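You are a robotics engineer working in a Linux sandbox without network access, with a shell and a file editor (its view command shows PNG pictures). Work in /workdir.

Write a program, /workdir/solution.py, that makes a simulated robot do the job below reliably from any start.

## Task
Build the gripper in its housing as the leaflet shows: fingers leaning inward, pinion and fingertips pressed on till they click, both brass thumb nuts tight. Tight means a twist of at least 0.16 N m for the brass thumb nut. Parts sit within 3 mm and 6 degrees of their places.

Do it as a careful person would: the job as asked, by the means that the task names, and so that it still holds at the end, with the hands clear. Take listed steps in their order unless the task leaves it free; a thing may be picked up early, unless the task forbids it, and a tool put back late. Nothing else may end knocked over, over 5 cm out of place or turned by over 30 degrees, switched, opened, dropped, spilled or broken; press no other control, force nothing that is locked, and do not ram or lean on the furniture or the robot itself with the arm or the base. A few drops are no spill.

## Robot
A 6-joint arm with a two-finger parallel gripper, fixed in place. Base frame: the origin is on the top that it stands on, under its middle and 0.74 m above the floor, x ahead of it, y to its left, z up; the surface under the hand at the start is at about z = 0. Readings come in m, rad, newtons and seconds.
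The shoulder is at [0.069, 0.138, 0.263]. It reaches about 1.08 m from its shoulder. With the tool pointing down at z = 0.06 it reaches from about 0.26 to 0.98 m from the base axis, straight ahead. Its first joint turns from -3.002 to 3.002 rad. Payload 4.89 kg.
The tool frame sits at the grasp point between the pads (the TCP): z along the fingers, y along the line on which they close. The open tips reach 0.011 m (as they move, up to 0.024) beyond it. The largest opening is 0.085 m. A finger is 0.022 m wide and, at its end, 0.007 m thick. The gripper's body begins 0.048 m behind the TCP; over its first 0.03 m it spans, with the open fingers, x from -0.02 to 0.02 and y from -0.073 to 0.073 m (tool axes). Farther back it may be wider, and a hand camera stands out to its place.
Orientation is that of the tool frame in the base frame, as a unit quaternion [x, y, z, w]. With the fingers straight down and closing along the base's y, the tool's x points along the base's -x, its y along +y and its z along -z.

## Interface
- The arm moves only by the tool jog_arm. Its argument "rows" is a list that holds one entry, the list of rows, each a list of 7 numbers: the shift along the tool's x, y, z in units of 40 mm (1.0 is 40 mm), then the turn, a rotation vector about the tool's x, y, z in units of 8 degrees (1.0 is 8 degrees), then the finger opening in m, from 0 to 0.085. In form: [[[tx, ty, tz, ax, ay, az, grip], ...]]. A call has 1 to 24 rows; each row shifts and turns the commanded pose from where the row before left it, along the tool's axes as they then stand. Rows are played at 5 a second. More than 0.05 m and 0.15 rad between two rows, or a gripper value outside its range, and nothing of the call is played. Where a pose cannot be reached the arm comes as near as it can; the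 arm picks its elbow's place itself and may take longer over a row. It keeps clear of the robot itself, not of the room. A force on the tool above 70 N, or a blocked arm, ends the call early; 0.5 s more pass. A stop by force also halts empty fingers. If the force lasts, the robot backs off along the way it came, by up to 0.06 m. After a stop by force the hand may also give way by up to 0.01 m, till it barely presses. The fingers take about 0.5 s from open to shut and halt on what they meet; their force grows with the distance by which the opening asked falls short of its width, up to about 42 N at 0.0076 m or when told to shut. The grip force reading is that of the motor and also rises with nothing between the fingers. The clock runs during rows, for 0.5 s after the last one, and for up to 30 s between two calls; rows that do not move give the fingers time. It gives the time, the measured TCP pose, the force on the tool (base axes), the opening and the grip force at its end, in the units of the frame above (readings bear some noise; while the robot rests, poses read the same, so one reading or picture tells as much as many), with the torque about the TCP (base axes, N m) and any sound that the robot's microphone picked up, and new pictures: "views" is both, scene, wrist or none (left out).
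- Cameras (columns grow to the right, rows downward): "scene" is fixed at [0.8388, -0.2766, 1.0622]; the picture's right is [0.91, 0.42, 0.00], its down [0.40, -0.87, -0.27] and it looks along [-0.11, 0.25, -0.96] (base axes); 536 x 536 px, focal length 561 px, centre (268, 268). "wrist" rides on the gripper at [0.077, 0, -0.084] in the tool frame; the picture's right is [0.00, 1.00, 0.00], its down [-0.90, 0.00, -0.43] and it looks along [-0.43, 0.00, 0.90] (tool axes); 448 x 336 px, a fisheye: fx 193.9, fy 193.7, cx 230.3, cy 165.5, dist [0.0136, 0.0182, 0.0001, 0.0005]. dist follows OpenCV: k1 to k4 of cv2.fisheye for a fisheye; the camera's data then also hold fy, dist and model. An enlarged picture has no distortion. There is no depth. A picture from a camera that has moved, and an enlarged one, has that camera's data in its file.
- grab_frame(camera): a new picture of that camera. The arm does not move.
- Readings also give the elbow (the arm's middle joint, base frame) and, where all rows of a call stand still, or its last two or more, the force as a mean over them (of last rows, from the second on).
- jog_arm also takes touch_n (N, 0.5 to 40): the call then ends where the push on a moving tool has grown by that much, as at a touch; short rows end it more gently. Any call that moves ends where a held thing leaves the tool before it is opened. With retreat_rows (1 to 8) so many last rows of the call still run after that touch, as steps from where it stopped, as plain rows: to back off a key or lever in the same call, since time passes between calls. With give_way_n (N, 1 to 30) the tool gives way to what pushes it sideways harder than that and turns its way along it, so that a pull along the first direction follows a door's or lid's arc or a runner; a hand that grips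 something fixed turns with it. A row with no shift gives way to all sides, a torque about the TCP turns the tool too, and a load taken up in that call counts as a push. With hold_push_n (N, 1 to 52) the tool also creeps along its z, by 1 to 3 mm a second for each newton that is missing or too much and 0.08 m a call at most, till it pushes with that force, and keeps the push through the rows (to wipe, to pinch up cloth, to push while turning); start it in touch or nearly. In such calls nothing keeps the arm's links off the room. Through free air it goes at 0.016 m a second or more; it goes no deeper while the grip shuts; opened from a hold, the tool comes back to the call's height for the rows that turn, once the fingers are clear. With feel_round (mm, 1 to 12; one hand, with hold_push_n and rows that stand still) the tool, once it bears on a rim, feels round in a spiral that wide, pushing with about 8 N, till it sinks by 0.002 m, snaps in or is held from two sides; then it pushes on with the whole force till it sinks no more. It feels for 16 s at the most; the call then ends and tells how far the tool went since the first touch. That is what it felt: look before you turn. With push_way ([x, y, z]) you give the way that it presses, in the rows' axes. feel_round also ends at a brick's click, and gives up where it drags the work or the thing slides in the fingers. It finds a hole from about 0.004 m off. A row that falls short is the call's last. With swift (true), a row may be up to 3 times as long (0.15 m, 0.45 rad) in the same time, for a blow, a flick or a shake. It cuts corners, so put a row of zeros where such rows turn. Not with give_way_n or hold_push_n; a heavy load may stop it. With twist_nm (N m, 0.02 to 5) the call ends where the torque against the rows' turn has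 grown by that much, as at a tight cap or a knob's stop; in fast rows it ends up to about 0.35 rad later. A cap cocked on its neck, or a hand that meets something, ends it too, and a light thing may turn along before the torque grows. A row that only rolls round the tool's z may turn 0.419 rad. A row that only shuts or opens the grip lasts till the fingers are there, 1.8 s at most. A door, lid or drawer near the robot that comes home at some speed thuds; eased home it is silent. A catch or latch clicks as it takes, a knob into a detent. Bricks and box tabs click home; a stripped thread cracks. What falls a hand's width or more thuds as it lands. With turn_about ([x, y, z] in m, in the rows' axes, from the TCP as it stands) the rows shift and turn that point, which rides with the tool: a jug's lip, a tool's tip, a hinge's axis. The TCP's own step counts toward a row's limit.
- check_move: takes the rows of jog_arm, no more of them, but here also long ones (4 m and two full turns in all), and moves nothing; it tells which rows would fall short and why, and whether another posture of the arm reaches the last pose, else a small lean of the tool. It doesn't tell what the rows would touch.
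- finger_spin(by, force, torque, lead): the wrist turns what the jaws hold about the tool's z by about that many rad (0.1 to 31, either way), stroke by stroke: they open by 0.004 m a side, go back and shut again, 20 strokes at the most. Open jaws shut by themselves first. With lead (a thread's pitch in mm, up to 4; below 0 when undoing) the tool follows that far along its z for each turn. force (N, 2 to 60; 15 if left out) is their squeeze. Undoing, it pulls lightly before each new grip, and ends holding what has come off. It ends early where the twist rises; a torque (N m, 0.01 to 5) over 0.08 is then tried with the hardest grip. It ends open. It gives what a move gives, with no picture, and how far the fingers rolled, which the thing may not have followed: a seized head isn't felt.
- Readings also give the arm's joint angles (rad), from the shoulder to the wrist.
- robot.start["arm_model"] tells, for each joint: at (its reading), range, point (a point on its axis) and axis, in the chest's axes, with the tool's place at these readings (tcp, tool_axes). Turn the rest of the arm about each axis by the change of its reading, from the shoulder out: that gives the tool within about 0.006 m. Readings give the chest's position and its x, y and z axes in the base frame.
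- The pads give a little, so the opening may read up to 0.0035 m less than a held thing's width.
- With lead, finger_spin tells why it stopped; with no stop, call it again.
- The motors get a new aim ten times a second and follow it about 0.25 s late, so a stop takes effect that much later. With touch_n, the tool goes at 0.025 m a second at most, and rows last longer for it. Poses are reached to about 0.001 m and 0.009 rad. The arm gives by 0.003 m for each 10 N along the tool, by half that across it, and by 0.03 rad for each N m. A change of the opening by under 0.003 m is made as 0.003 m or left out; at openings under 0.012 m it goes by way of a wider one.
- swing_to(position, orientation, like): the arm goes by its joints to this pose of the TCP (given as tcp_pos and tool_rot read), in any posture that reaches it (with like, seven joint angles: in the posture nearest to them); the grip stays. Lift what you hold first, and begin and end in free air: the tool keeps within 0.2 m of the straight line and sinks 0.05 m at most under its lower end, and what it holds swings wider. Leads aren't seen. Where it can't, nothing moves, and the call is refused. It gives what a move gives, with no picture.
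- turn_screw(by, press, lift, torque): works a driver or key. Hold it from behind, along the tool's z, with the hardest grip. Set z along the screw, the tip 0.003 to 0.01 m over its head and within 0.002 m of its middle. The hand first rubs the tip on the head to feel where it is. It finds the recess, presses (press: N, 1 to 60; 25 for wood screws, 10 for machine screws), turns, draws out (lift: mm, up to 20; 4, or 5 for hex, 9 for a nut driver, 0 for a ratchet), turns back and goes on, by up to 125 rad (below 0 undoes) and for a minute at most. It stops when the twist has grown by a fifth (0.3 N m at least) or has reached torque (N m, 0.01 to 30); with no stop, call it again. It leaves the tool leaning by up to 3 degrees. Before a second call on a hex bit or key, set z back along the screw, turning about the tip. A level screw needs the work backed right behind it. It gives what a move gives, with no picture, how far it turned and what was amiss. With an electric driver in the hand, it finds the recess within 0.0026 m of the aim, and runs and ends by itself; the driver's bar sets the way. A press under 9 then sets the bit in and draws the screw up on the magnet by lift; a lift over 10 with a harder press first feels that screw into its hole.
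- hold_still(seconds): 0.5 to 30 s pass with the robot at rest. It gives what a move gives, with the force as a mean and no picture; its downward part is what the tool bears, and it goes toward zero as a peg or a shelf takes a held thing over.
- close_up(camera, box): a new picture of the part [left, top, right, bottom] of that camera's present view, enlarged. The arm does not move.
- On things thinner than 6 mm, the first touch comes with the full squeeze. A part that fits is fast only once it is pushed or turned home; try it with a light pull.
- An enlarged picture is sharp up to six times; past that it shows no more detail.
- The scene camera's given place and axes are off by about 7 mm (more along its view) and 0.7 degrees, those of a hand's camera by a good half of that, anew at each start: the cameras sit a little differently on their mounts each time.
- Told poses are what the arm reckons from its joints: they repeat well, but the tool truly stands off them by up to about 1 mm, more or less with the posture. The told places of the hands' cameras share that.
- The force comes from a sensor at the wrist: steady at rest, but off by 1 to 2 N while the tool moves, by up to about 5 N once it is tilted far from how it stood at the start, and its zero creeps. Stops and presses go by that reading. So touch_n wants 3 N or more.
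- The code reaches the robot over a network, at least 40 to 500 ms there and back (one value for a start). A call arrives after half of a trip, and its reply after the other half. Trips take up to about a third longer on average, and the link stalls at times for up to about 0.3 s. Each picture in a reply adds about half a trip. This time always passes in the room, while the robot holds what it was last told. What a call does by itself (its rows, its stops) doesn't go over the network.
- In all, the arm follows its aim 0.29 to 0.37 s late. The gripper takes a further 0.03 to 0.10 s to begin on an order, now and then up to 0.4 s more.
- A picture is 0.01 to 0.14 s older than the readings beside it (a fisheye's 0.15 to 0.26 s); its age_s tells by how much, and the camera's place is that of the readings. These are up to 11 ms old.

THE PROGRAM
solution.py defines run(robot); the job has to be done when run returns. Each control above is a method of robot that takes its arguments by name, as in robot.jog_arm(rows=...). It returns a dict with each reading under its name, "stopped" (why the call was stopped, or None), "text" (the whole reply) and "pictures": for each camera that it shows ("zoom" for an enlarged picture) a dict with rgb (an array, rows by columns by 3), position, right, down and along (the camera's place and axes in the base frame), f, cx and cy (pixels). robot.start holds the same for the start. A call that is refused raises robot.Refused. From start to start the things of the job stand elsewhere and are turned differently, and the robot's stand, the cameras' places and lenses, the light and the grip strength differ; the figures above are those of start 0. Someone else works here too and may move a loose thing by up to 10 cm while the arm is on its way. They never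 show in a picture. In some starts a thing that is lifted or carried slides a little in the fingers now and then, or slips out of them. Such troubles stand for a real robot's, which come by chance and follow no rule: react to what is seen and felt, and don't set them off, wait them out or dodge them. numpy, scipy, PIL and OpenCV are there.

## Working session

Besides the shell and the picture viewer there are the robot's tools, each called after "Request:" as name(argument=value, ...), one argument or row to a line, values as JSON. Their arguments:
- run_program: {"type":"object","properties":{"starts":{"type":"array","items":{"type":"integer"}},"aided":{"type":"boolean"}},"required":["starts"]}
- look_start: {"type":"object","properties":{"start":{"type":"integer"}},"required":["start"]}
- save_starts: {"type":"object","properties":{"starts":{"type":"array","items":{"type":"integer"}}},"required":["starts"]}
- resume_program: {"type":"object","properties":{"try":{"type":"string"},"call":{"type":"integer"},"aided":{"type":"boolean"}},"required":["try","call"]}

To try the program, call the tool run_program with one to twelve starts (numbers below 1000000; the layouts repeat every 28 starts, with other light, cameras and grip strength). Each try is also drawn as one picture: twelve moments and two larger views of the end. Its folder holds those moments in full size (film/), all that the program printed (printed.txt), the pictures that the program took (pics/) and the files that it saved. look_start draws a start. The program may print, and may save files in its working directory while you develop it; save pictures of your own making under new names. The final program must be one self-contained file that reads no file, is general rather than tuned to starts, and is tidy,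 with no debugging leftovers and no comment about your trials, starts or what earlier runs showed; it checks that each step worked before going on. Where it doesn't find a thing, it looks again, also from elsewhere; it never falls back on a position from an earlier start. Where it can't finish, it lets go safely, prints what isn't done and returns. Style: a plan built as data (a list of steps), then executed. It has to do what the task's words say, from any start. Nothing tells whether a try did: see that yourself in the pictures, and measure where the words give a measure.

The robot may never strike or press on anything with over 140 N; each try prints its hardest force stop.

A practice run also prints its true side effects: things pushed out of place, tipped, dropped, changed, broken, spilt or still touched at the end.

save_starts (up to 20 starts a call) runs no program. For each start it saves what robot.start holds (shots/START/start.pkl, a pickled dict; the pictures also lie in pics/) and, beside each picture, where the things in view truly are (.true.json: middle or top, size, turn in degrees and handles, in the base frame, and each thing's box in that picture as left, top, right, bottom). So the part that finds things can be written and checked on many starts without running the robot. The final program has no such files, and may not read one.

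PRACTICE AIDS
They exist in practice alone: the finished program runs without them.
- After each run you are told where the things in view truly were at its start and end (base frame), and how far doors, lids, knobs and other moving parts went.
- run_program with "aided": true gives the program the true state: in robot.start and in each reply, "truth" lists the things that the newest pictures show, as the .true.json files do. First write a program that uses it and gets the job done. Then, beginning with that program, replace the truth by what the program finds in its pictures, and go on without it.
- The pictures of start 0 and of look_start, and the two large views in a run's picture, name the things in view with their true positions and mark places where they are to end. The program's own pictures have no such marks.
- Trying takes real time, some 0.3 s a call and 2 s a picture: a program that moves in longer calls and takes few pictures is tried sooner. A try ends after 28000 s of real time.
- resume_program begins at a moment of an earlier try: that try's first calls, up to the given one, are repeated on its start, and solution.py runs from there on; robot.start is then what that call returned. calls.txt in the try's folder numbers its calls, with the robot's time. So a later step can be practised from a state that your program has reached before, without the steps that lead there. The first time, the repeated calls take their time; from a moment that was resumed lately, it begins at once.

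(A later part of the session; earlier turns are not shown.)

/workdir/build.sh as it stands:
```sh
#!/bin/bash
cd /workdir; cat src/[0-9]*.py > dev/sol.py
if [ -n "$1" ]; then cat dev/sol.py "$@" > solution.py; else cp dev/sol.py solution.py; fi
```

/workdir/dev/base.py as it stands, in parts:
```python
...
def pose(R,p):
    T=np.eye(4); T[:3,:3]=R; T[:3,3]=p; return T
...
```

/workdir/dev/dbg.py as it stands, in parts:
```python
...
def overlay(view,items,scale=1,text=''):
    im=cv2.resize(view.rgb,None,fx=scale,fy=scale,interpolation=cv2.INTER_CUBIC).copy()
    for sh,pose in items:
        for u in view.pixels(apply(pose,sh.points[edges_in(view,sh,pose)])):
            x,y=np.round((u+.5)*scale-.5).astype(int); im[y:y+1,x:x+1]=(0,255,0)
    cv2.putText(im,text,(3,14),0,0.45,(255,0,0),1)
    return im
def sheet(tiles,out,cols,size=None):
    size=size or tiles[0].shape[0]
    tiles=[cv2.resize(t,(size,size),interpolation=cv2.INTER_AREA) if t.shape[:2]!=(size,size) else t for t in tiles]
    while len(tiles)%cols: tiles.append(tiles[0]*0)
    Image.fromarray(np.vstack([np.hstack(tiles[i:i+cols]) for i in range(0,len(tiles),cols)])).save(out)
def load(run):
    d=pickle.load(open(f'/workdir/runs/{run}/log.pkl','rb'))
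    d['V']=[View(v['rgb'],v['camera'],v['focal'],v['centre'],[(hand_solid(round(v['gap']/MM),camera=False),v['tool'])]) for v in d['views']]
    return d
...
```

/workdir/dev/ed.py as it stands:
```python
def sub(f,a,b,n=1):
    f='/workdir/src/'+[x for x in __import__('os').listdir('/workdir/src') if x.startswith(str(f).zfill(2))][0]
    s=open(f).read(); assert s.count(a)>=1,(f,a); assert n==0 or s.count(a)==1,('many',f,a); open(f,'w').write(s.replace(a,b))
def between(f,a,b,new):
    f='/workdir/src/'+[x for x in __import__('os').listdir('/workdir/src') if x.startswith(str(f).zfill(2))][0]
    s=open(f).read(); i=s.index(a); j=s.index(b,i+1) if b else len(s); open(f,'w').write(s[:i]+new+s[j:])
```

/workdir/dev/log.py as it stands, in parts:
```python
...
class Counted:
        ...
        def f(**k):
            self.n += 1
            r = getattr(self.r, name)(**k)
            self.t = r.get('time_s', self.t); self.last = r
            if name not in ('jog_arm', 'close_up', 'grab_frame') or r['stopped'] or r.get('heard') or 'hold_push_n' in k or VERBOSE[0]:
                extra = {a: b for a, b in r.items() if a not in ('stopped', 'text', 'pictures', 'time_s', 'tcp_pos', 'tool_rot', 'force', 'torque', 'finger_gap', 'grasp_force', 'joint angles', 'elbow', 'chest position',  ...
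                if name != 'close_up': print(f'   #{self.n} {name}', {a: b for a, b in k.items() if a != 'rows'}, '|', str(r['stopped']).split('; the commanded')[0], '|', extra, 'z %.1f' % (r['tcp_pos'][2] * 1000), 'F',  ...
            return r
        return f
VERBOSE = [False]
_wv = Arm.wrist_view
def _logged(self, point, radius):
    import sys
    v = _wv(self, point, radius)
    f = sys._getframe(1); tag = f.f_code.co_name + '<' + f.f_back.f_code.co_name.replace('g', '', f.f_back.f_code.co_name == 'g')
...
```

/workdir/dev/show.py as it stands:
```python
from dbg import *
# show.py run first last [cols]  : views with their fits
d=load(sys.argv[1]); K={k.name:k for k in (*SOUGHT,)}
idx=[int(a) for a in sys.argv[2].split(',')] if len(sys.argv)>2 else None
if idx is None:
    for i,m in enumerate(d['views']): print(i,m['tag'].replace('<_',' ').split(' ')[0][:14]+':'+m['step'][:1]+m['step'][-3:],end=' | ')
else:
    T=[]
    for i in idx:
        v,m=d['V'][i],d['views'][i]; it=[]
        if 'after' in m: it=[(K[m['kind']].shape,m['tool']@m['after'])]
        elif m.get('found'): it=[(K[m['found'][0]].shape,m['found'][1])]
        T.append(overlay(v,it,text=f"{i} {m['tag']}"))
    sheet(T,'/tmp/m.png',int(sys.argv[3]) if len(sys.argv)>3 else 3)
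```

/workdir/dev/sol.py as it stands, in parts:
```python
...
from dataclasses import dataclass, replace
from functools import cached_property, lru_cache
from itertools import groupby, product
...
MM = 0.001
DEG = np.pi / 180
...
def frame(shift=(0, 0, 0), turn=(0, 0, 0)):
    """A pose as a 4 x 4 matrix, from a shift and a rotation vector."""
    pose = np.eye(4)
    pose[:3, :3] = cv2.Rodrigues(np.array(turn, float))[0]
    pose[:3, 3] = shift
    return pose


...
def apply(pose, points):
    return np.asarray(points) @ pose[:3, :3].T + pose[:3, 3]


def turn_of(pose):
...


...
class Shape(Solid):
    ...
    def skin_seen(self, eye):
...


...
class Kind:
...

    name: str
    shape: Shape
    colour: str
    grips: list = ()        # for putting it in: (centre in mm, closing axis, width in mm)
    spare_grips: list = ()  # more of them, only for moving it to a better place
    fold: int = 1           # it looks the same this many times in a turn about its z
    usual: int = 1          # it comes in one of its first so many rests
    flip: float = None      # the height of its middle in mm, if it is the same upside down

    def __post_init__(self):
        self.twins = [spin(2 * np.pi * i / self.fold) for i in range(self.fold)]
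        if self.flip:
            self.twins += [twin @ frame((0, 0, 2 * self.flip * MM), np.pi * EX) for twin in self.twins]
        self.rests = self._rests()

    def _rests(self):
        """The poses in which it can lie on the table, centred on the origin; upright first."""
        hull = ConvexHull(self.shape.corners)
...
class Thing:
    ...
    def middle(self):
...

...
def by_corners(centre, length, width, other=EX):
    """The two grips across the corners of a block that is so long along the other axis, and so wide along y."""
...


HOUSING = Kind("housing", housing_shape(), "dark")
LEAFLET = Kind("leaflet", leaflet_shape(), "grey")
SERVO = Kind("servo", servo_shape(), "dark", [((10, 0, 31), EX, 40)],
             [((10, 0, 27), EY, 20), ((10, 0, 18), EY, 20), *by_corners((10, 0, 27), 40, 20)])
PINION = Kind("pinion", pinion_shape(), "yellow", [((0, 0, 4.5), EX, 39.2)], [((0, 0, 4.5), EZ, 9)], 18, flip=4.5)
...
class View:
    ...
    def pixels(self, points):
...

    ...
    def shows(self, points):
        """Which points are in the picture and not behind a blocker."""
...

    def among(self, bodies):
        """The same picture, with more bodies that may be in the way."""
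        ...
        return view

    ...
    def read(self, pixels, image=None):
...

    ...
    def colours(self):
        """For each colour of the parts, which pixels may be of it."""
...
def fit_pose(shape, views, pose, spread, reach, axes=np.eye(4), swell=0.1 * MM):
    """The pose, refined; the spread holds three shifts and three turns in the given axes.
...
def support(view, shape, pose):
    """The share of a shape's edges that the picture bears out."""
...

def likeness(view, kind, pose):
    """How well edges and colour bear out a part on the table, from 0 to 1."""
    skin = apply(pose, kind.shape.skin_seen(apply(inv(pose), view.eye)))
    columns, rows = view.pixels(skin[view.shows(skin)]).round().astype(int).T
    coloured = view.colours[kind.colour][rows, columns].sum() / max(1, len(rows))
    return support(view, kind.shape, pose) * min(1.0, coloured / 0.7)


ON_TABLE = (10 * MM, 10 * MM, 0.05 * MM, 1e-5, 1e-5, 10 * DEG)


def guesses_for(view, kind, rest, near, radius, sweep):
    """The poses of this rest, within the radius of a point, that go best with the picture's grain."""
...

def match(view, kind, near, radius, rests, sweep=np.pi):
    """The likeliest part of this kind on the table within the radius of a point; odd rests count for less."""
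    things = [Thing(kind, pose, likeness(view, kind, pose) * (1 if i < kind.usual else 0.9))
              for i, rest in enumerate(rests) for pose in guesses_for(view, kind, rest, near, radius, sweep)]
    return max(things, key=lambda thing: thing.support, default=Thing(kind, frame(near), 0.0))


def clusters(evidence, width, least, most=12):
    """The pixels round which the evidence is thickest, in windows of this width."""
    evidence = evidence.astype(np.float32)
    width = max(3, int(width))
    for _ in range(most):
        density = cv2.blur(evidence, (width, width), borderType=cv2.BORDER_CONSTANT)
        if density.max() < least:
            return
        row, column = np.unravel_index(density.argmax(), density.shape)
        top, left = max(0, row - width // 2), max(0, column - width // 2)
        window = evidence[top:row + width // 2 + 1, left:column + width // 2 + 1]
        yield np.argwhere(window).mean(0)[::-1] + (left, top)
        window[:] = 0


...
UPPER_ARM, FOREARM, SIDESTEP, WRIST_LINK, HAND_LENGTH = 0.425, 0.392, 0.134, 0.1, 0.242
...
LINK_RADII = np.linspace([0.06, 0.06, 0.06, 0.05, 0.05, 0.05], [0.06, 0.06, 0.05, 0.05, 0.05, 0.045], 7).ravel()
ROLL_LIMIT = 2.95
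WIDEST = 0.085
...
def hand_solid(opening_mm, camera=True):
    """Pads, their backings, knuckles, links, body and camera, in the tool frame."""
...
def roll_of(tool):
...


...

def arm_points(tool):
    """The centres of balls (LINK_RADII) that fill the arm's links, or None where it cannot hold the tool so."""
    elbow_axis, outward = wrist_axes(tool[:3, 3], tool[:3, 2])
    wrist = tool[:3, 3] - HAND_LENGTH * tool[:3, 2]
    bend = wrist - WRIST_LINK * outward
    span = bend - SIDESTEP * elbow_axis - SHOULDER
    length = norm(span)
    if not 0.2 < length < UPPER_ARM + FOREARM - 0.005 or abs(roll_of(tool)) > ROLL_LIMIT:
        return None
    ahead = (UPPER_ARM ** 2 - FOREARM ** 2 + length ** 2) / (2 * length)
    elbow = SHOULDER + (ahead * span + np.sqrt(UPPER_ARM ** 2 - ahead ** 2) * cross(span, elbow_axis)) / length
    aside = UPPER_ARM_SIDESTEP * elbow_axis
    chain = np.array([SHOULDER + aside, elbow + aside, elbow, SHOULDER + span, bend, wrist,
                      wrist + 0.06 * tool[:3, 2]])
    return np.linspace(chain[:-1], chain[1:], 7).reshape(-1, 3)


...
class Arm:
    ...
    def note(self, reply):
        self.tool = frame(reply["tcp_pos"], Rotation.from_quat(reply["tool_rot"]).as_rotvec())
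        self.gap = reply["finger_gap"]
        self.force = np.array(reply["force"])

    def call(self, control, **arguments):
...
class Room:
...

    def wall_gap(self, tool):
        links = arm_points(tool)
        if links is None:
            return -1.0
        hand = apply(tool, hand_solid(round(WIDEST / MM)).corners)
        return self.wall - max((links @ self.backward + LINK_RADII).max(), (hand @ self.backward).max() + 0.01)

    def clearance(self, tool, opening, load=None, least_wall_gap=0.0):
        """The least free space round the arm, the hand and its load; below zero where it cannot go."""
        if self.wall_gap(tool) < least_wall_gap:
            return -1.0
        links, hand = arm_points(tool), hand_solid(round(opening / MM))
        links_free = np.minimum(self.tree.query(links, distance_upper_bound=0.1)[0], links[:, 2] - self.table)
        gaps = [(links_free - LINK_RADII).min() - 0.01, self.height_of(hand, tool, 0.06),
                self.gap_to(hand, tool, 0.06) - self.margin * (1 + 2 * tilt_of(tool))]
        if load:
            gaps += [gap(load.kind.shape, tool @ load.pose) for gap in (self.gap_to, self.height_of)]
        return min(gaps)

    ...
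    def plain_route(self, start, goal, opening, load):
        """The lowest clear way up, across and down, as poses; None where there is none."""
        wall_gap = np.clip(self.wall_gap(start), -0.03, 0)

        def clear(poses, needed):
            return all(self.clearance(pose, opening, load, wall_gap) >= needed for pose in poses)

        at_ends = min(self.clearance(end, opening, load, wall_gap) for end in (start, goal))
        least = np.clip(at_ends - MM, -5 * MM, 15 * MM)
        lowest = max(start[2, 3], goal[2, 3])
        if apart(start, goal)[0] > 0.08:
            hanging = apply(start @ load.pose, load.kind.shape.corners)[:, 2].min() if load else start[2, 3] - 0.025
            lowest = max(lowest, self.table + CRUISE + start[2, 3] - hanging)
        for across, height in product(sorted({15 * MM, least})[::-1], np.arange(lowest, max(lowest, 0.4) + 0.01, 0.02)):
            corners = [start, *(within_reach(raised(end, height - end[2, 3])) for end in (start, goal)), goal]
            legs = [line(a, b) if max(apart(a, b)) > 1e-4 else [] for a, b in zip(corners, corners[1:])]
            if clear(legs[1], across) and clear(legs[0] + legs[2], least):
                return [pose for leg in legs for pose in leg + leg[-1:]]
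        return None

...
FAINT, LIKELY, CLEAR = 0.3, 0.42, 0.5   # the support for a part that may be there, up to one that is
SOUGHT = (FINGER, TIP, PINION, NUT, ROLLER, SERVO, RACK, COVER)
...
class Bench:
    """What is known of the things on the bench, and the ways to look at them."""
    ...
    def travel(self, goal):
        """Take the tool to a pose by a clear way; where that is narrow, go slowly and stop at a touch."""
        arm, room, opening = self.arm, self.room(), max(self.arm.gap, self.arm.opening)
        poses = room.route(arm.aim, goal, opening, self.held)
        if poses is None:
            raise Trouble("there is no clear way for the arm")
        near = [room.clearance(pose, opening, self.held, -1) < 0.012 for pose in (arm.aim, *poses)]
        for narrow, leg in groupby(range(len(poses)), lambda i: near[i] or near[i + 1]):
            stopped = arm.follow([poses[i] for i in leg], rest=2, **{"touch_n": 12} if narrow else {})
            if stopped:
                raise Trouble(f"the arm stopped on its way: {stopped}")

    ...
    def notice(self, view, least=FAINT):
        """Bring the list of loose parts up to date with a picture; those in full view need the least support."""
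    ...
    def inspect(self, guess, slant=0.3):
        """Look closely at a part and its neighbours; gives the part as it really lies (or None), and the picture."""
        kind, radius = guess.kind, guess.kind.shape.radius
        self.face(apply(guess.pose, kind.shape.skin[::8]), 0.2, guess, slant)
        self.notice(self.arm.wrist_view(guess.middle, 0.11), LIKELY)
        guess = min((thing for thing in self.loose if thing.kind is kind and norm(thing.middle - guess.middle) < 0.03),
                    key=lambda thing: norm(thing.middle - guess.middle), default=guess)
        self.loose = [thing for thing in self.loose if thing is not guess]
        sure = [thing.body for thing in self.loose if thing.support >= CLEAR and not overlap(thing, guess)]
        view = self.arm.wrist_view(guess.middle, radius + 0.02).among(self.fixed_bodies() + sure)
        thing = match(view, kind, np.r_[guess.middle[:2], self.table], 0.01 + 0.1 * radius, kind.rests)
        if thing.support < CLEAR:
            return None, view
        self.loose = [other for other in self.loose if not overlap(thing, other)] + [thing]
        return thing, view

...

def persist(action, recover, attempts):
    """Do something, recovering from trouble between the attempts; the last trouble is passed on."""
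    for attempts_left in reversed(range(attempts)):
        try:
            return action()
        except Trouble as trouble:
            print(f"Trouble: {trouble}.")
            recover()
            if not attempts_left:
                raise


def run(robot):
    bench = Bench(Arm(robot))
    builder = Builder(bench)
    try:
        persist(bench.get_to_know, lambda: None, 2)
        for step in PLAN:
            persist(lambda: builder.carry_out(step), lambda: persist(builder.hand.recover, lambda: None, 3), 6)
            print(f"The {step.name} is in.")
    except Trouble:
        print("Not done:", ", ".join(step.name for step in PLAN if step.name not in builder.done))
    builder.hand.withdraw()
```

```bash
cd /workdir && ./build.sh && cd dev && cat > t21.py <<'E'
from dbg import *
d=load('028_start30')
T=[]
for i in (23,29,35,41):
    v=d['V'][i]; m=d['views'][i]; f=m['found']; th=Thing(SERVO,f[1])
    for j,rest in enumerate(SERVO.rests):
        g=guesses_for(v,SERVO,rest,np.r_[th.middle[:2],d['H'][2,3]],0.01+0.1*SERVO.shape.radius,np.pi)
        print(i,j,rest[2,:3].round(1),[round(likeness(v,SERVO,p),2) for p in g])
        if j==0 and g: T.append(overlay(v,[(SERVO.shape,max(g,key=lambda p:likeness(v,SERVO,p)))],2))
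sheet(T[:4],'/tmp/m.png',2,700)
E
timeout 200 python t21.py
```

```text
23 0 [0. 0. 1.] [np.float64(0.78), np.float64(0.71)]
23 1 [1. 0. 0.] [np.float64(0.44), np.float64(0.47)]
23 2 [ 0.7  0.  -0.7] [np.float64(0.41), np.float64(0.39)]
23 3 [0. 1. 0.] [np.float64(0.28), np.float64(0.34)]
23 4 [ 0. -1.  0.] [np.float64(0.2), np.float64(0.35)]
23 5 [-0.3  0.  -1. ] [np.float64(0.63), np.float64(0.57)]
23 6 [-1.  0.  0.] [np.float64(0.41), np.float64(0.47)]
29 0 [0. 0. 1.] [np.float64(0.79), np.float64(0.61)]
29 1 [1. 0. 0.] [np.float64(0.64), np.float64(0.59)]
29 2 [ 0.7  0.  -0.7] [np.float64(0.4), np.float64(0.41)]
29 3 [0. 1. 0.] [np.float64(0.34), np.float64(0.31), np.float64(0.11), np.float64(0.17)]
29 4 [ 0. -1.  0.] [np.float64(0.32), np.float64(0.13), np.float64(0.14), np.float64(0.13)]
29 5 [-0.3  0.  -1. ] [np.float64(0.63)]
29 6 [-1.  0.  0.] [np.float64(0.6), np.float64(0.59)]
35 0 [0. 0. 1.] [np.float64(0.37), np.float64(0.37)]
35 1 [1. 0. 0.] [np.float64(0.58), np.float64(0.62)]
35 2 [ 0.7  0.  -0.7] [np.float64(0.34), np.float64(0.36), np.float64(0.37)]
35 3 [0. 1. 0.] [np.float64(0.19), np.float64(0.23), np.float64(0.26), np.float64(0.24)]
35 4 [ 0. -1.  0.] [np.float64(0.16), np.float64(0.24), np.float64(0.18), np.float64(0.22)]
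35 5 [-0.3  0.  -1. ] [np.float64(0.55), np.float64(0.43)]
35 6 [-1.  0.  0.] [np.float64(0.74), np.float64(0.54)]
41 0 [0. 0. 1.] [np.float64(0.73), np.float64(0.63)]
41 1 [1. 0. 0.] [np.float64(0.59), np.float64(0.6)]
41 2 [ 0.7  0.  -0.7] [np.float64(0.35), np.float64(0.46), np.float64(0.25)]
41 3 [0. 1. 0.] [np.float64(0.14), np.float64(0.28), np.float64(0.11), np.float64(0.11)]
41 4 [ 0. -1.  0.] [np.float64(0.26), np.float64(0.18), np.float64(0.09), np.float64(0.12)]
41 5 [-0.3  0.  -1. ] [np.float64(0.61)]
41 6 [-1.  0.  0.] [np.float64(0.5), np.float64(0.53)]
```

View /tmp/m.png

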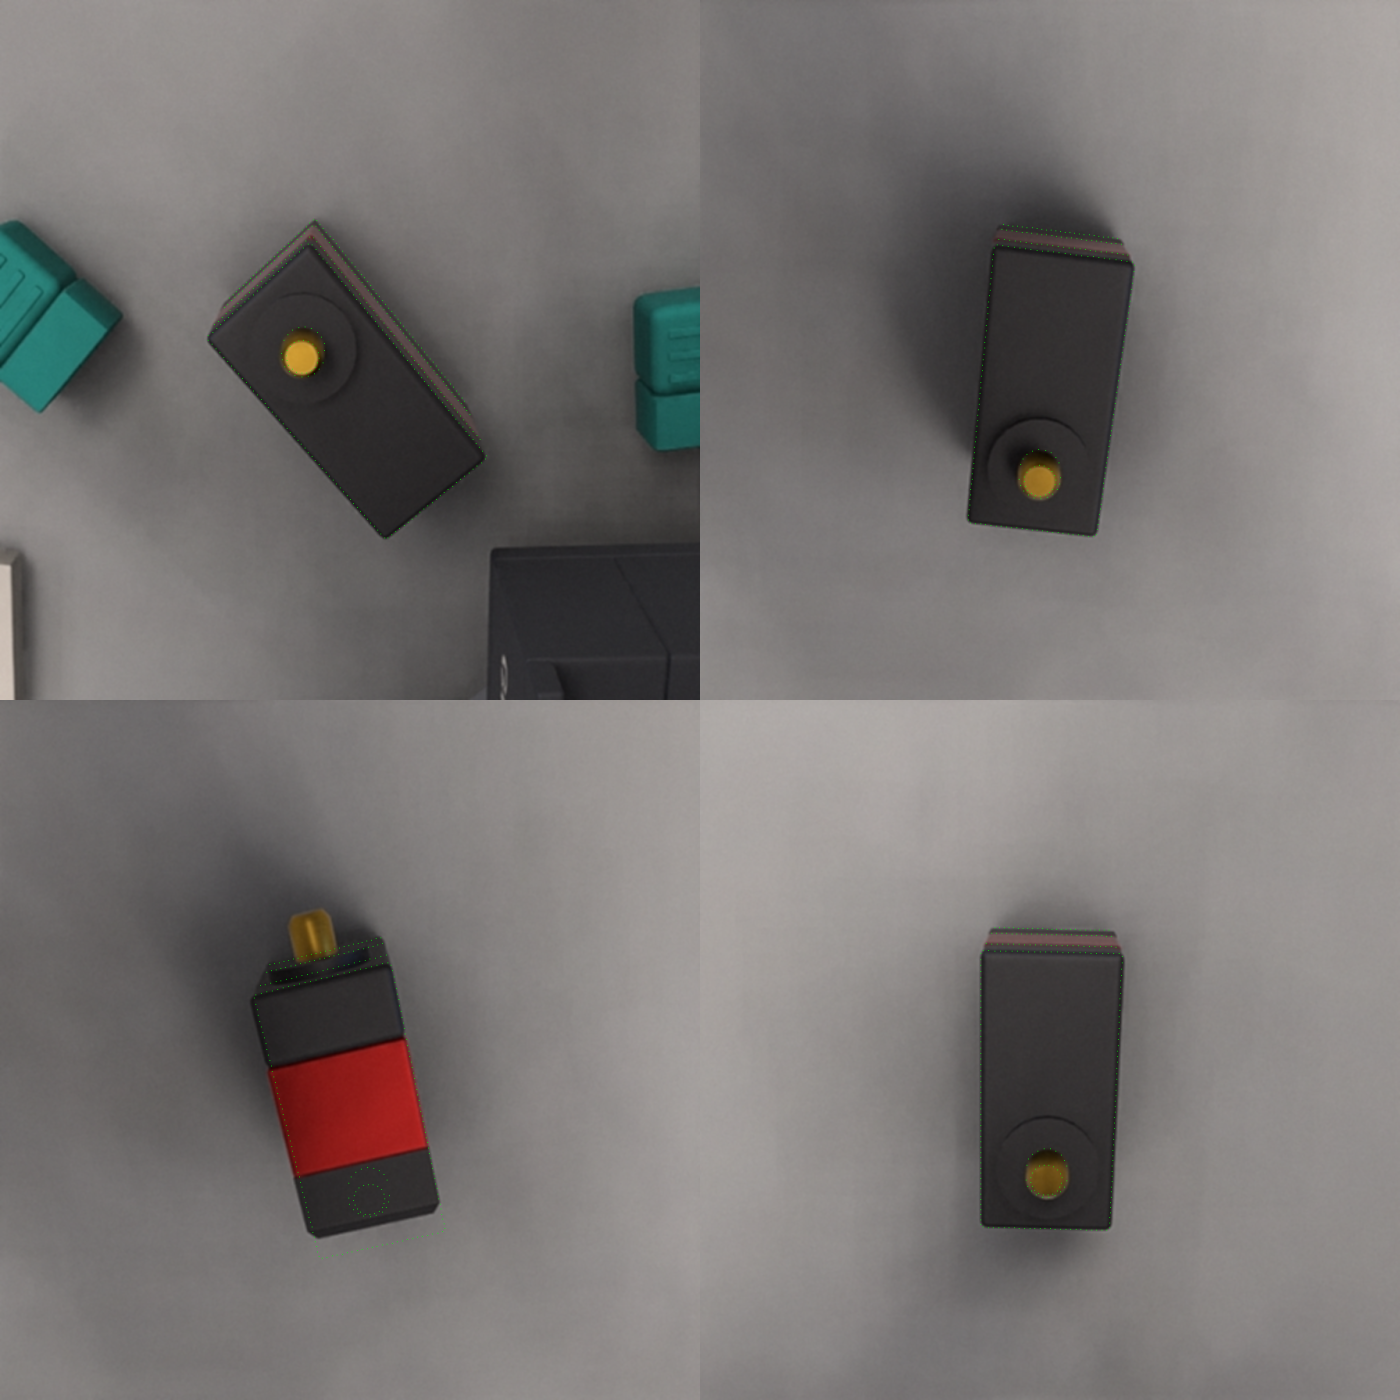

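```bash
cd /workdir/dev && cat > t21.py <<'E'
from dbg import *
d=load('028_start30')
rng=np.random.default_rng(0)
for i in (29,41,23):
    v=d['V'][i]; m=d['views'][i]; f=m['found']; th=Thing(SERVO,f[1])
    out=[]
    for k in range(12):
        near=np.r_[th.middle[:2]+rng.uniform(-.005,.005,2),d['H'][2,3]]
        t=match(v,SERVO,near,0.013,SERVO.rests[:1]); out.append(round(float(t.support),2))
    print(i,out)
v=d['V'][28]
b=Bench.__new__(Bench); b.housing=Thing(HOUSING,d['H']); b.leaflet=Thing(LEAFLET,d['L']); b.loose=[];b.fitted=[];b.fallen=set()
b.notice(v,LIKELY); print([(t.kind.name,round(float(t.support),2),(t.middle/MM).round()) for t in b.loose])
E
timeout 200 python t21.py; python show.py 028_start30 26,27,28,29 2
```

```text
29 [0.8, 0.5, 0.8, 0.8, 0.8, 0.8, 0.79, 0.8, 0.79, 0.8, 0.5, 0.8]
41 [0.73, 0.74, 0.73, 0.73, 0.73, 0.73, 0.73, 0.74, 0.73, 0.73, 0.73, 0.73]
23 [0.78, 0.78, 0.71, 0.78, 0.78, 0.78, 0.78, 0.78, 0.78, 0.78, 0.78, 0.78]
[('servo', 0.62, array([460., 348.,  23.]))]
```

View /tmp/m.png

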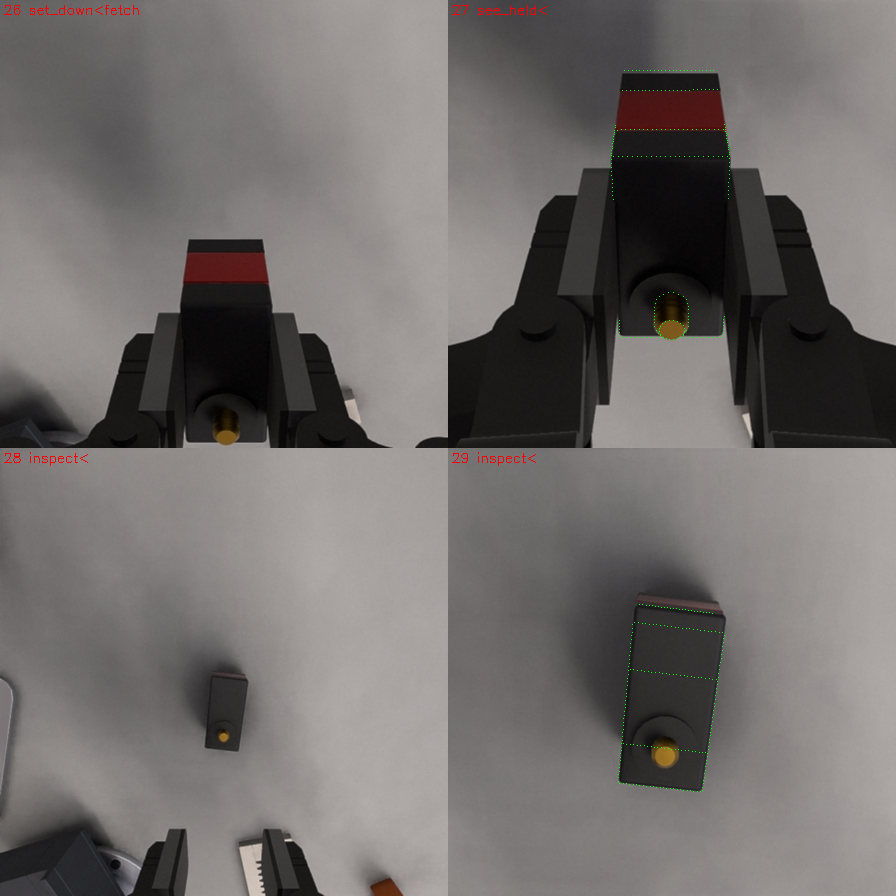

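```bash
cd /workdir/dev && cat > t22.py <<'E'
from dbg import *
import sol, glob, os
K={k.name:k for k in SOUGHT}
cases=[]
for run in ('023_start21','026_start0','027_start21','028_start30'):
    d=load(run)
    for i,m in enumerate(d['views']):
        if m['tag'].startswith('inspect') and m.get('found'):
            cases.append((run,i,d['V'][i].among([(HOUSING.shape,d['H'])]),K[m['found'][0]],m['found'][1],d['H'][2,3]))
print(len(cases))
_fp=sol.fit_pose
def variant(name):
    def f(shape,views,pose,spread,reach,**k):
        step=reach/2.5
        if name=='base': return _fp(shape,views,pose,spread,reach)
        if name=='r1.2': return _fp(shape,views,pose,spread,1.2*step)
        if name=='r0.8': return _fp(shape,views,pose,spread,0.8*step)
        if name=='both': return max((_fp(shape,views,pose,spread,r*step) for r in (1,2.5)),key=lambda p:support(views[0],shape,p))
    return f
res={}
for name in ('base','r1.2','r0.8','both'):
    sol.fit_pose=variant(name); rng=np.random.default_rng(0); R=[]; t0=time.time()
    for run,i,v,k,p,z in cases:
        mid=apply(p,k.shape.middle)
        R.append([match(v,k,np.r_[mid[:2]+rng.uniform(-.005,.005,2),z],0.01+0.1*k.shape.radius,k.rests[:k.usual]).support for _ in range(6)])
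    res[name]=np.array(R); print(name,time.time()-t0)
best=np.max([r.max(1) for r in res.values()],0)
for n,r in res.items():
    bad=(r<best[:,None]-0.06)
    print(n,bad.sum(),[(cases[j][0][:3],cases[j][1],cases[j][3].name[:5],int(bad[j].sum()),round(r[j].min(),2),round(best[j],2)) for j in np.flatnonzero(bad.any(1))])
E
timeout 570 python t22.py 2>&1 | sed 's/np.float64//g'
```

```text
34
base 29.103445053100586
r1.2 29.031832695007324
r0.8 31.341500520706177
both 41.02308773994446
base 8 [('027', 1, 'servo', 6, (0.62), (0.82)), ('028', 23, 'servo', 1, (0.71), (0.78)), ('028', 29, 'servo', 1, (0.5), (0.8))]
r1.2 22 [('023', 1, 'servo', 1, (0.71), (0.78)), ('023', 105, 'finge', 1, (0.46), (0.74)), ('023', 131, 'finge', 1, (0.76), (0.82)), ('023', 139, 'finge', 1, (0.66), (0.8)), ('023', 145, 'finge', 2, (0.69), (0.81)), ('027', 1, 'servo', 6, (0.62), (0.82)), ('028', 23, 'servo', 4, (0.5), (0.78)), ('028', 29, 'servo', 2, (0.5), (0.8)), ('028', 35, 'servo', 3, (0.31), (0.38)), ('028', 41, 'servo', 1, (0.64), (0.75))]
r0.8 29 [('023', 1, 'servo', 1, (0.71), (0.78)), ('023', 25, 'rack', 1, (0.3), (0.67)), ('023', 105, 'finge', 2, (0.46), (0.74)), ('023', 131, 'finge', 2, (0.74), (0.82)), ('023', 134, 'finge', 1, (0.66), (0.8)), ('023', 137, 'finge', 1, (0.73), (0.8)), ('023', 139, 'finge', 2, (0.65), (0.8)), ('023', 142, 'finge', 1, (0.74), (0.8)), ('023', 145, 'finge', 2, (0.68), (0.81)), ('027', 1, 'servo', 2, (0.51), (0.82)), ('027', 129, 'finge', 2, (0.81), (0.93)), ('028', 23, 'servo', 5, (0.5), (0.78)), ('028', 29, 'servo', 2, (0.5), (0.8)), ('028', 35, 'servo', 4, (0.23), (0.38)), ('028', 41, 'servo', 1, (0.65), (0.75))]
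both 5 [('027', 1, 'servo', 3, (0.62), (0.82)), ('028', 23, 'servo', 1, (0.71), (0.78)), ('028', 29, 'servo', 1, (0.5), (0.8))]
```

```bash
cd /workdir/dev && python - <<'E'
from ed import *
sub(20,'''    flip: float = None      # the height of its middle in mm, if it is the same upside down
''','''    flip: float = None      # the height of its middle in mm, if it is the same upside down
    brass_top: float = 99   # the height in mm above which it is of brass
''')
sub(20,'''*by_corners((10, 0, 27), 40, 20)])''','''*by_corners((10, 0, 27), 40, 20)], brass_top=38)''')
between(30,'def likeness(','ON_TABLE =','''def likeness(view, kind, pose):
    """How well edges and colours bear out a part on the table, from 0 to 1."""
    skin = kind.shape.skin_seen(apply(inv(pose), view.eye))
    skin = skin[view.shows(apply(pose, skin))]
    columns, rows = view.pixels(apply(pose, skin)).round().astype(int).T
    coloured = view.colours[kind.colour][rows, columns].sum() / max(1, len(rows))
    top = view.colours["brass"][rows, columns][skin[:, 2] > kind.brass_top * MM]
    return support(view, kind.shape, pose) * min(1.0, coloured / 0.7) * (0.6 if top.size and not top.any() else 1)


''')
between(30,'def match(','def clusters(','''def match(view, kind, near, radius, rests, sweep=np.pi, thorough=False):
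    """The likeliest part of this kind on the table within the radius of a point; odd rests count for less."""
    def judged(pose):
        usual = any(abs(pose[2, :3] - rest[2, :3]).max() < 0.1 for rest in kind.rests[:kind.usual])
        return Thing(kind, pose, likeness(view, kind, pose) * (1 if usual else 0.9))

    things = [judged(pose) for rest in rests for pose in guesses_for(view, kind, rest, near, radius, sweep)]
    if thorough:
        rivals = sorted(things, key=lambda thing: -thing.support)[:4]
        things += [judged(fit_pose(kind.shape, [view], frame((x, y, 0)) @ rival.pose, ON_TABLE, MM))
                   for rival in rivals for x, y in product((-1.2 * MM, 0, 1.2 * MM), repeat=2)]
    return max(things, key=lambda thing: thing.support, default=Thing(kind, frame(near), 0.0))


''')
sub(70,'0.01 + 0.1 * radius, kind.rests)','0.01 + 0.1 * radius, kind.rests, thorough=True)')
sub(60,'''        if self.wall_gap(tool) < least_wall_gap:
            return -1.0
        links, hand = arm_points(tool), hand_solid(round(opening / MM))
''','''        links, hand = arm_points(tool), hand_solid(round(opening / MM))
        if links is None or self.wall_gap(tool) < least_wall_gap:
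            return -1.0
''')
E
cd .. && ./build.sh && cd dev && cat > t22.py <<'E'
from dbg import *
K={k.name:k for k in SOUGHT}
cases=[]
for run in sys.argv[1:]:
    d=load(run)
    for i,m in enumerate(d['views']):
        if m['tag'].startswith('inspect') and m.get('found'):
            cases.append((run,i,d['V'][i].among([(HOUSING.shape,d['H'])]),K[m['found'][0]],m['found'][1],d['H'][2,3]))
rng=np.random.default_rng(0)
for run,i,v,k,p,z in cases:
    if k is not SERVO and i%3: continue
    mid=apply(p,k.shape.middle); t0=time.time()
    R=[match(v,k,np.r_[mid[:2]+rng.uniform(-.005,.005,2),z],0.01+0.1*k.shape.radius,k.rests,thorough=True) for _ in range(6)]
    print(run[:3],i,k.name,[round(float(r.support),2) for r in R],[round(float(r.pose[2,2]),1) for r in R],'%.1fs'%((time.time()-t0)/6), 'spread %.2f'%(np.ptp([r.middle for r in R],axis=0).max()/MM))
E
timeout 570 python t22.py 023_start21 026_start0 027_start21 028_start30
```

```text
023 1 servo [0.78, 0.78, 0.78, 0.78, 0.78, 0.78] [1.0, 1.0, 1.0, 1.0, 1.0, 1.0] 2.1s spread 0.00
023 75 thumb nut [0.77, 0.77, 0.76, 0.75, 0.75, 0.75] [1.0, 1.0, 1.0, 1.0, 1.0, 1.0] 1.4s spread 0.01
023 87 thumb nut [0.73, 0.74, 0.74, 0.74, 0.74, 0.74] [1.0, 1.0, 1.0, 1.0, 1.0, 1.0] 1.3s spread 0.01
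023 105 finger [0.73, 0.72, 0.74, 0.74, 0.73, 0.73] [1.0, 1.0, 1.0, 1.0, 1.0, 1.0] 2.1s spread 0.01
027 1 servo [0.63, 0.63, 0.62, 0.62, 0.62, 0.62] [1.0, 1.0, 1.0, 1.0, 1.0, 1.0] 2.0s spread 0.00
027 15 pinion [0.88, 0.88, 0.88, 0.88, 0.88, 0.88] [1.0, 1.0, 1.0, 1.0, 1.0, 1.0] 1.7s spread 0.00
027 54 cover plate [0.87, 0.87, 0.87, 0.87, 0.87, 0.87] [1.0, 1.0, 1.0, 1.0, 1.0, 1.0] 1.7s spread 0.00
027 69 thumb nut [0.82, 0.81, 0.83, 0.82, 0.82, 0.82] [1.0, 1.0, 1.0, 1.0, 1.0, 1.0] 1.5s spread 0.02
027 75 thumb nut [0.82, 0.82, 0.84, 0.83, 0.81, 0.82] [1.0, 1.0, 1.0, 1.0, 1.0, 1.0] 0.9s spread 0.01
027 87 thumb nut [0.76, 0.77, 0.77, 0.76, 0.77, 0.77] [1.0, 1.0, 1.0, 1.0, 1.0, 1.0] 1.2s spread 0.02
027 102 finger [0.78, 0.78, 0.78, 0.78, 0.78, 0.78] [1.0, 1.0, 1.0, 1.0, 1.0, 1.0] 1.8s spread 0.00
027 114 finger [0.83, 0.83, 0.83, 0.83, 0.83, 0.83] [1.0, 1.0, 1.0, 1.0, 1.0, 1.0] 2.0s spread 0.00
027 129 fingertip [0.91, 0.91, 0.91, 0.91, 0.91, 0.91] [0.0, 0.0, 0.0, 0.0, 0.0, 0.0] 1.3s spread 0.00
027 135 fingertip [0.97, 0.97, 0.97, 0.97, 0.97, 0.97] [-0.0, -0.0, -0.0, -0.0, -0.0, -0.0] 0.9s spread 0.00
027 141 fingertip [0.9, 0.9, 0.9, 0.9, 0.9, 0.9] [1.0, 1.0, 1.0, 1.0, 1.0, 1.0] 1.1s spread 0.00
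028 23 servo [0.78, 0.78, 0.78, 0.78, 0.78, 0.78] [1.0, 1.0, 1.0, 1.0, 1.0, 1.0] 2.4s spread 0.00
028 29 servo [0.81, 0.82, 0.8, 0.82, 0.79, 0.82] [1.0, 1.0, 1.0, 1.0, 1.0, 1.0] 2.2s spread 0.21
028 35 servo [0.67, 0.67, 0.67, 0.67, 0.67, 0.67] [-0.0, -0.0, -0.0, -0.0, -0.0, -0.0] 2.2s spread 0.00
028 41 servo [0.75, 0.75, 0.75, 0.75, 0.75, 0.75] [1.0, 1.0, 1.0, 1.0, 1.0, 1.0] 2.5s spread 0.00
```

```bash
cd /workdir/dev && cat > t21.py <<'E'
from dbg import *
d=load('027_start21')
v=d['V'][1]; p=d['views'][1]['found'][1]
R=[]
for x,y,a in product((-2,-1,0,1,2),(-2,-1,0,1,2),(0,)):
    for r in (1,):
        q=fit_pose(SERVO.shape,[v],frame((x*MM,y*MM,0))@p,ON_TABLE,r*MM); R.append((likeness(v,SERVO,q),q,x,y))
print([(round(float(r[0]),2),r[2],r[3]) for r in R])
b=max(R,key=lambda r:r[0])[1]; print((b-p)[:3,3]/MM,turn_of(b@inv(p))/DEG)
sheet([overlay(v,[(SERVO.shape,p)],2),overlay(v,[(SERVO.shape,b)],2)],'/tmp/m.png',2)
E
timeout 200 python t21.py
```

```text
[(0.35, -2, -2), (0.43, -2, -1), (0.3, -2, 0), (0.43, -2, 1), (0.31, -2, 2), (0.26, -1, -2), (0.79, -1, -1), (0.57, -1, 0), (0.43, -1, 1), (0.31, -1, 2), (0.3, 0, -2), (0.44, 0, -1), (0.62, 0, 0), (0.42, 0, 1), (0.42, 0, 2), (0.35, 1, -2), (0.63, 1, -1), (0.63, 1, 0), (0.55, 1, 1), (0.29, 1, 2), (0.3, 2, -2), (0.29, 2, -1), (0.43, 2, 0), (0.44, 2, 1), (0.21, 2, 2)]
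[-0.07 -0.03  0.  ] [ 0.    0.   -0.49]
```

View /tmp/m.png

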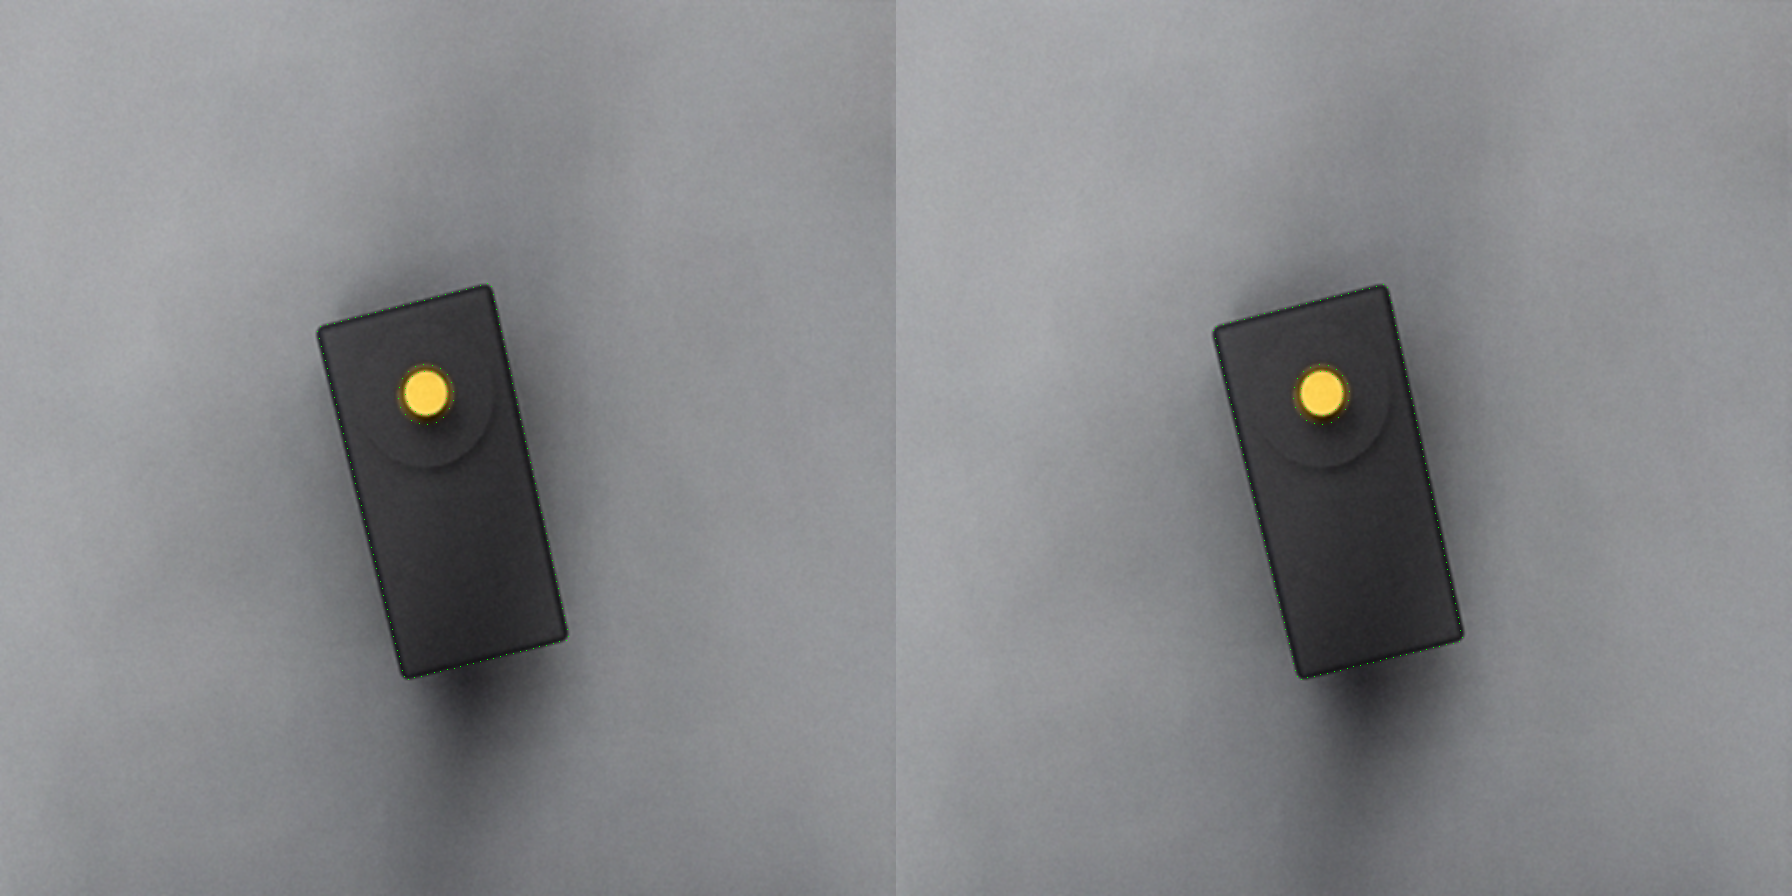

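```bash
cd /workdir/dev && python - <<'E'
import pickle
s=pickle.load(open('/workdir/shots/0/start.pkl','rb'))
print([j['range'] for j in s['arm_model']['joints']] if 'joints' in s['arm_model'] else s['arm_model'])
from ed import *
sub(40,'''def arm_points(tool):
    """The centres of balls (LINK_RADII) that fill the arm's links, or None where it cannot hold the tool so."""
''','''def arm_points(tool, strained=False):
    """The centres of balls (LINK_RADII) that fill the arm's links, or None where it cannot hold the tool so.

    Unless it may be strained, the arm keeps a little of its reach and of its last joint's range to spare.
    """
''')
sub(40,'''    if not 0.2 < length < UPPER_ARM + FOREARM - 0.005 or abs(roll_of(tool)) > ROLL_LIMIT:
''','''    spare = 1 * MM if strained else 6 * MM
    if not 0.195 + spare < length < UPPER_ARM + FOREARM - spare or abs(roll_of(tool)) > ROLL_LIMIT - 10 * spare:
''')
sub(40,'ROLL_LIMIT = 2.95','ROLL_LIMIT = 3.0')
between(60,'    def wall_gap(','        links_free','''    def wall_gap(self, tool):
        links = arm_points(tool, strained=True)
        if links is None:
            return -1.0
        hand = apply(tool, hand_solid(round(WIDEST / MM)).corners)
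        return self.wall - max((links @ self.backward + LINK_RADII).max(), (hand @ self.backward).max() + 0.01)

    def clearance(self, tool, opening, load=None, least_wall_gap=0.0, strained=False):
        """The least free space round the arm, the hand and its load; below zero where it cannot go."""
        links, hand = arm_points(tool, strained), hand_solid(round(opening / MM))
        if links is None or self.wall_gap(tool) < least_wall_gap:
            return -1.0
''')
sub(60,'''        wall_gap = np.clip(self.wall_gap(start), -0.03, 0)

        def clear(poses, needed):
            return all(self.clearance(pose, opening, load, wall_gap) >= needed for pose in poses)

        at_ends = min(self.clearance(end, opening, load, wall_gap) for end in (start, goal))
        least = np.clip(at_ends - MM, -5 * MM, 15 * MM)
''','''        free = partial(self.clearance, opening=opening, load=load, strained=True,
                       least_wall_gap=np.clip(min(map(self.wall_gap, (start, goal))) - MM, -0.03, 0))

        def clear(poses, needed):
            return all(free(pose) >= needed for pose in poses)

        least = np.clip(min(free(start), free(goal)) - MM, -5 * MM, 15 * MM)
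''')
sub(0,'cached_property, lru_cache','cached_property, lru_cache, partial')
sub(70,'room.clearance(pose, opening, self.held, -1) < 0.012','room.clearance(pose, opening, self.held, -1, True) < 0.012')
sub(50,'''        self.force = np.array(reply["force"])
''','')
sub(90,'''def persist(''','''MISHAPS = (Trouble, ValueError, IndexError, cv2.error)    # the others come of pictures with nothing to go by


def persist(''')
sub(90,'except Trouble as trouble','except MISHAPS as trouble')
sub(90,'    except Trouble:','    except MISHAPS:')
s=open('log.py').read()
s=s.replace("VERBOSE = [False]","""VERBOSE = [False]
import builtins, sys as _s, traceback as _tb
def print(*a, **k):
    builtins.print(*a, **k)
    if a and str(a[0]).startswith('Trouble') and _s.exc_info()[0] is not Trouble: builtins.print('BUG', _tb.format_exc()[-700:])""")
open('log.py','w').write(s)
E
cd .. && ./build.sh dev/log.py && python dev/lint.py
```

```text
{'at': [-0.06388, -0.2892, 0.0, 2.00626, 1.71723, 1.57097, -0.0637], 'range': [[-2.96706, 2.96706], [-1.65806, 1.95477], [0.0, 0.0], [0.03491, 2.86234], [-1.15192, 4.76475], [-2.96706, 2.96706], [-3.05433, 3.05433]], 'point': [[0.06, 0.0, 0.0], [0.0688, 0.1377, 0.0], [0.0688, 0.1377, 0.0], [-0.0605, 0.0147, 0.4074], [0.3265, -0.01, 0.3502], [0.3346, 0.1167, 0.3502], [0.4344, 0.1103, 0.2503]], 'axis': [[0.0, 0.0, 1.0], [0.0638, 0.998, 0.0], [0.0, 0.0, 0.0], [0.0638, 0.998, 0.0], [-0.0638, -0.998, 0.0], [-0.998, 0.0638, -0.0001], [0.0001, -0.0002, -1.0]], 'slides': [False, False, False, False, False, False, False], 'tcp': [0.4344, 0.1103, 0.1082], 'tool_axes': [[-1.0, 0.0002, -0.0001], [0.0002, 1.0, -0.0002], [0.0001, -0.0002, -1.0]]}
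stored only set()
unknown attr set()
long [1241, 1267, 1703] lines 1774
```

```bash
cd /workdir/dev && python - <<'E'
from ed import *
sub(60,'np.clip(min(map(self.wall_gap, (start, goal))) - MM, -0.03, 0))','np.clip(self.wall_gap(start), -0.03, -3 * MM))')
E
cd .. && ./build.sh dev/log.py
```

```text
(no output)
```

Request:
run_program(
  starts=[30],
)

```text
start 30: the program ran to its end; ended at 1170 s after 445 calls; force stops 0; side effects: none; picture: runs/029_start30/film.png
truly, at the start (base frame, m): servo middle [0.683, 0.438, 0.022], turned -96.0 degrees; toothed rack middle [0.501, 0.066, 0.016], turned -49.0 degrees; gripper finger middle [0.904, 0.399, 0.032], turned -81.0 degrees; toothed rack middle [0.57, 0.447, 0.016], turned 38.0 degrees; gripper finger middle [0.536, 0.538, 0.032], turned -123.0 degrees; cover plate middle [0.565, 0.203, 0.009], turned 94.0 degrees; pinion middle [0.857, 0.457, 0.005], turned 0.0 degrees; fingertip middle [0.652, 0.481, 0.008], turned 90.0 degrees; fingertip middle [0.722, 0.395, 0.008], turned 51.0 degrees; brass thumb nut middle [0.475, 0.163, 0.007], turned -147.0 degrees; brass thumb nut middle [0.441, 0.189, 0.007], turned -135.0 degrees; roller middle [0.348, 0.086, 0.008], turned -135.0 degrees; roller middle [0.332, 0.134, 0.008], turned -135.0 degrees; roller middle [0.301, 0.103, 0.008], turned -135.0 degrees; roller middle [0.316, 0.054, 0.008], turned -135.0 degrees; lobed disc middle [0.375, -0.021, 0.01], turned -123.0 degrees
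truly, at the end (base frame, m): servo middle [0.643, 0.318, 0.054], turned -136.0 degrees; toothed rack middle [0.658, 0.346, 0.086], turned -135.0 degrees; gripper finger middle [0.616, 0.289, 0.11], turned 44.0 degrees; toothed rack middle [0.644, 0.303, 0.086], turned 45.0 degrees; gripper finger middle [0.686, 0.36, 0.11], turned -134.0 degrees; cover plate middle [0.651, 0.325, 0.089], turned 45.0 degrees; fingertip middle [0.682, 0.355, 0.146], turned -135.0 degrees; fingertip middle [0.62, 0.294, 0.146], turned -136.0 degrees; brass thumb nut middle [0.618, 0.358, 0.091], turned -146.0 degrees; brass thumb nut middle [0.683, 0.293, 0.091], turned -144.0 degrees; leaflet middle [0.819, 0.102, 0.133], turned -133.0 degrees
   SLID [-1.01  0.   -0.68 -0.    0.    0.12] q 0.62 gap 20.0 pic 25
   SLID [-0.82 -0.01  1.64 -0.   -0.96  0.09] q 0.67 gap 40.0 pic 31
   SLID [-0.75 -0.27  0.18  0.    0.18  0.27] q 0.70 gap 15.9 pic 80
   SLID [-0.74 -0.11 -0.48 -0.   -0.    0.01] q 0.80 gap 18.4 pic 149
   SLID [ 0.48  0.01  3.22 -0.    6.79  0.04] q 0.93 gap 18.4 pic 177
 done 11
```

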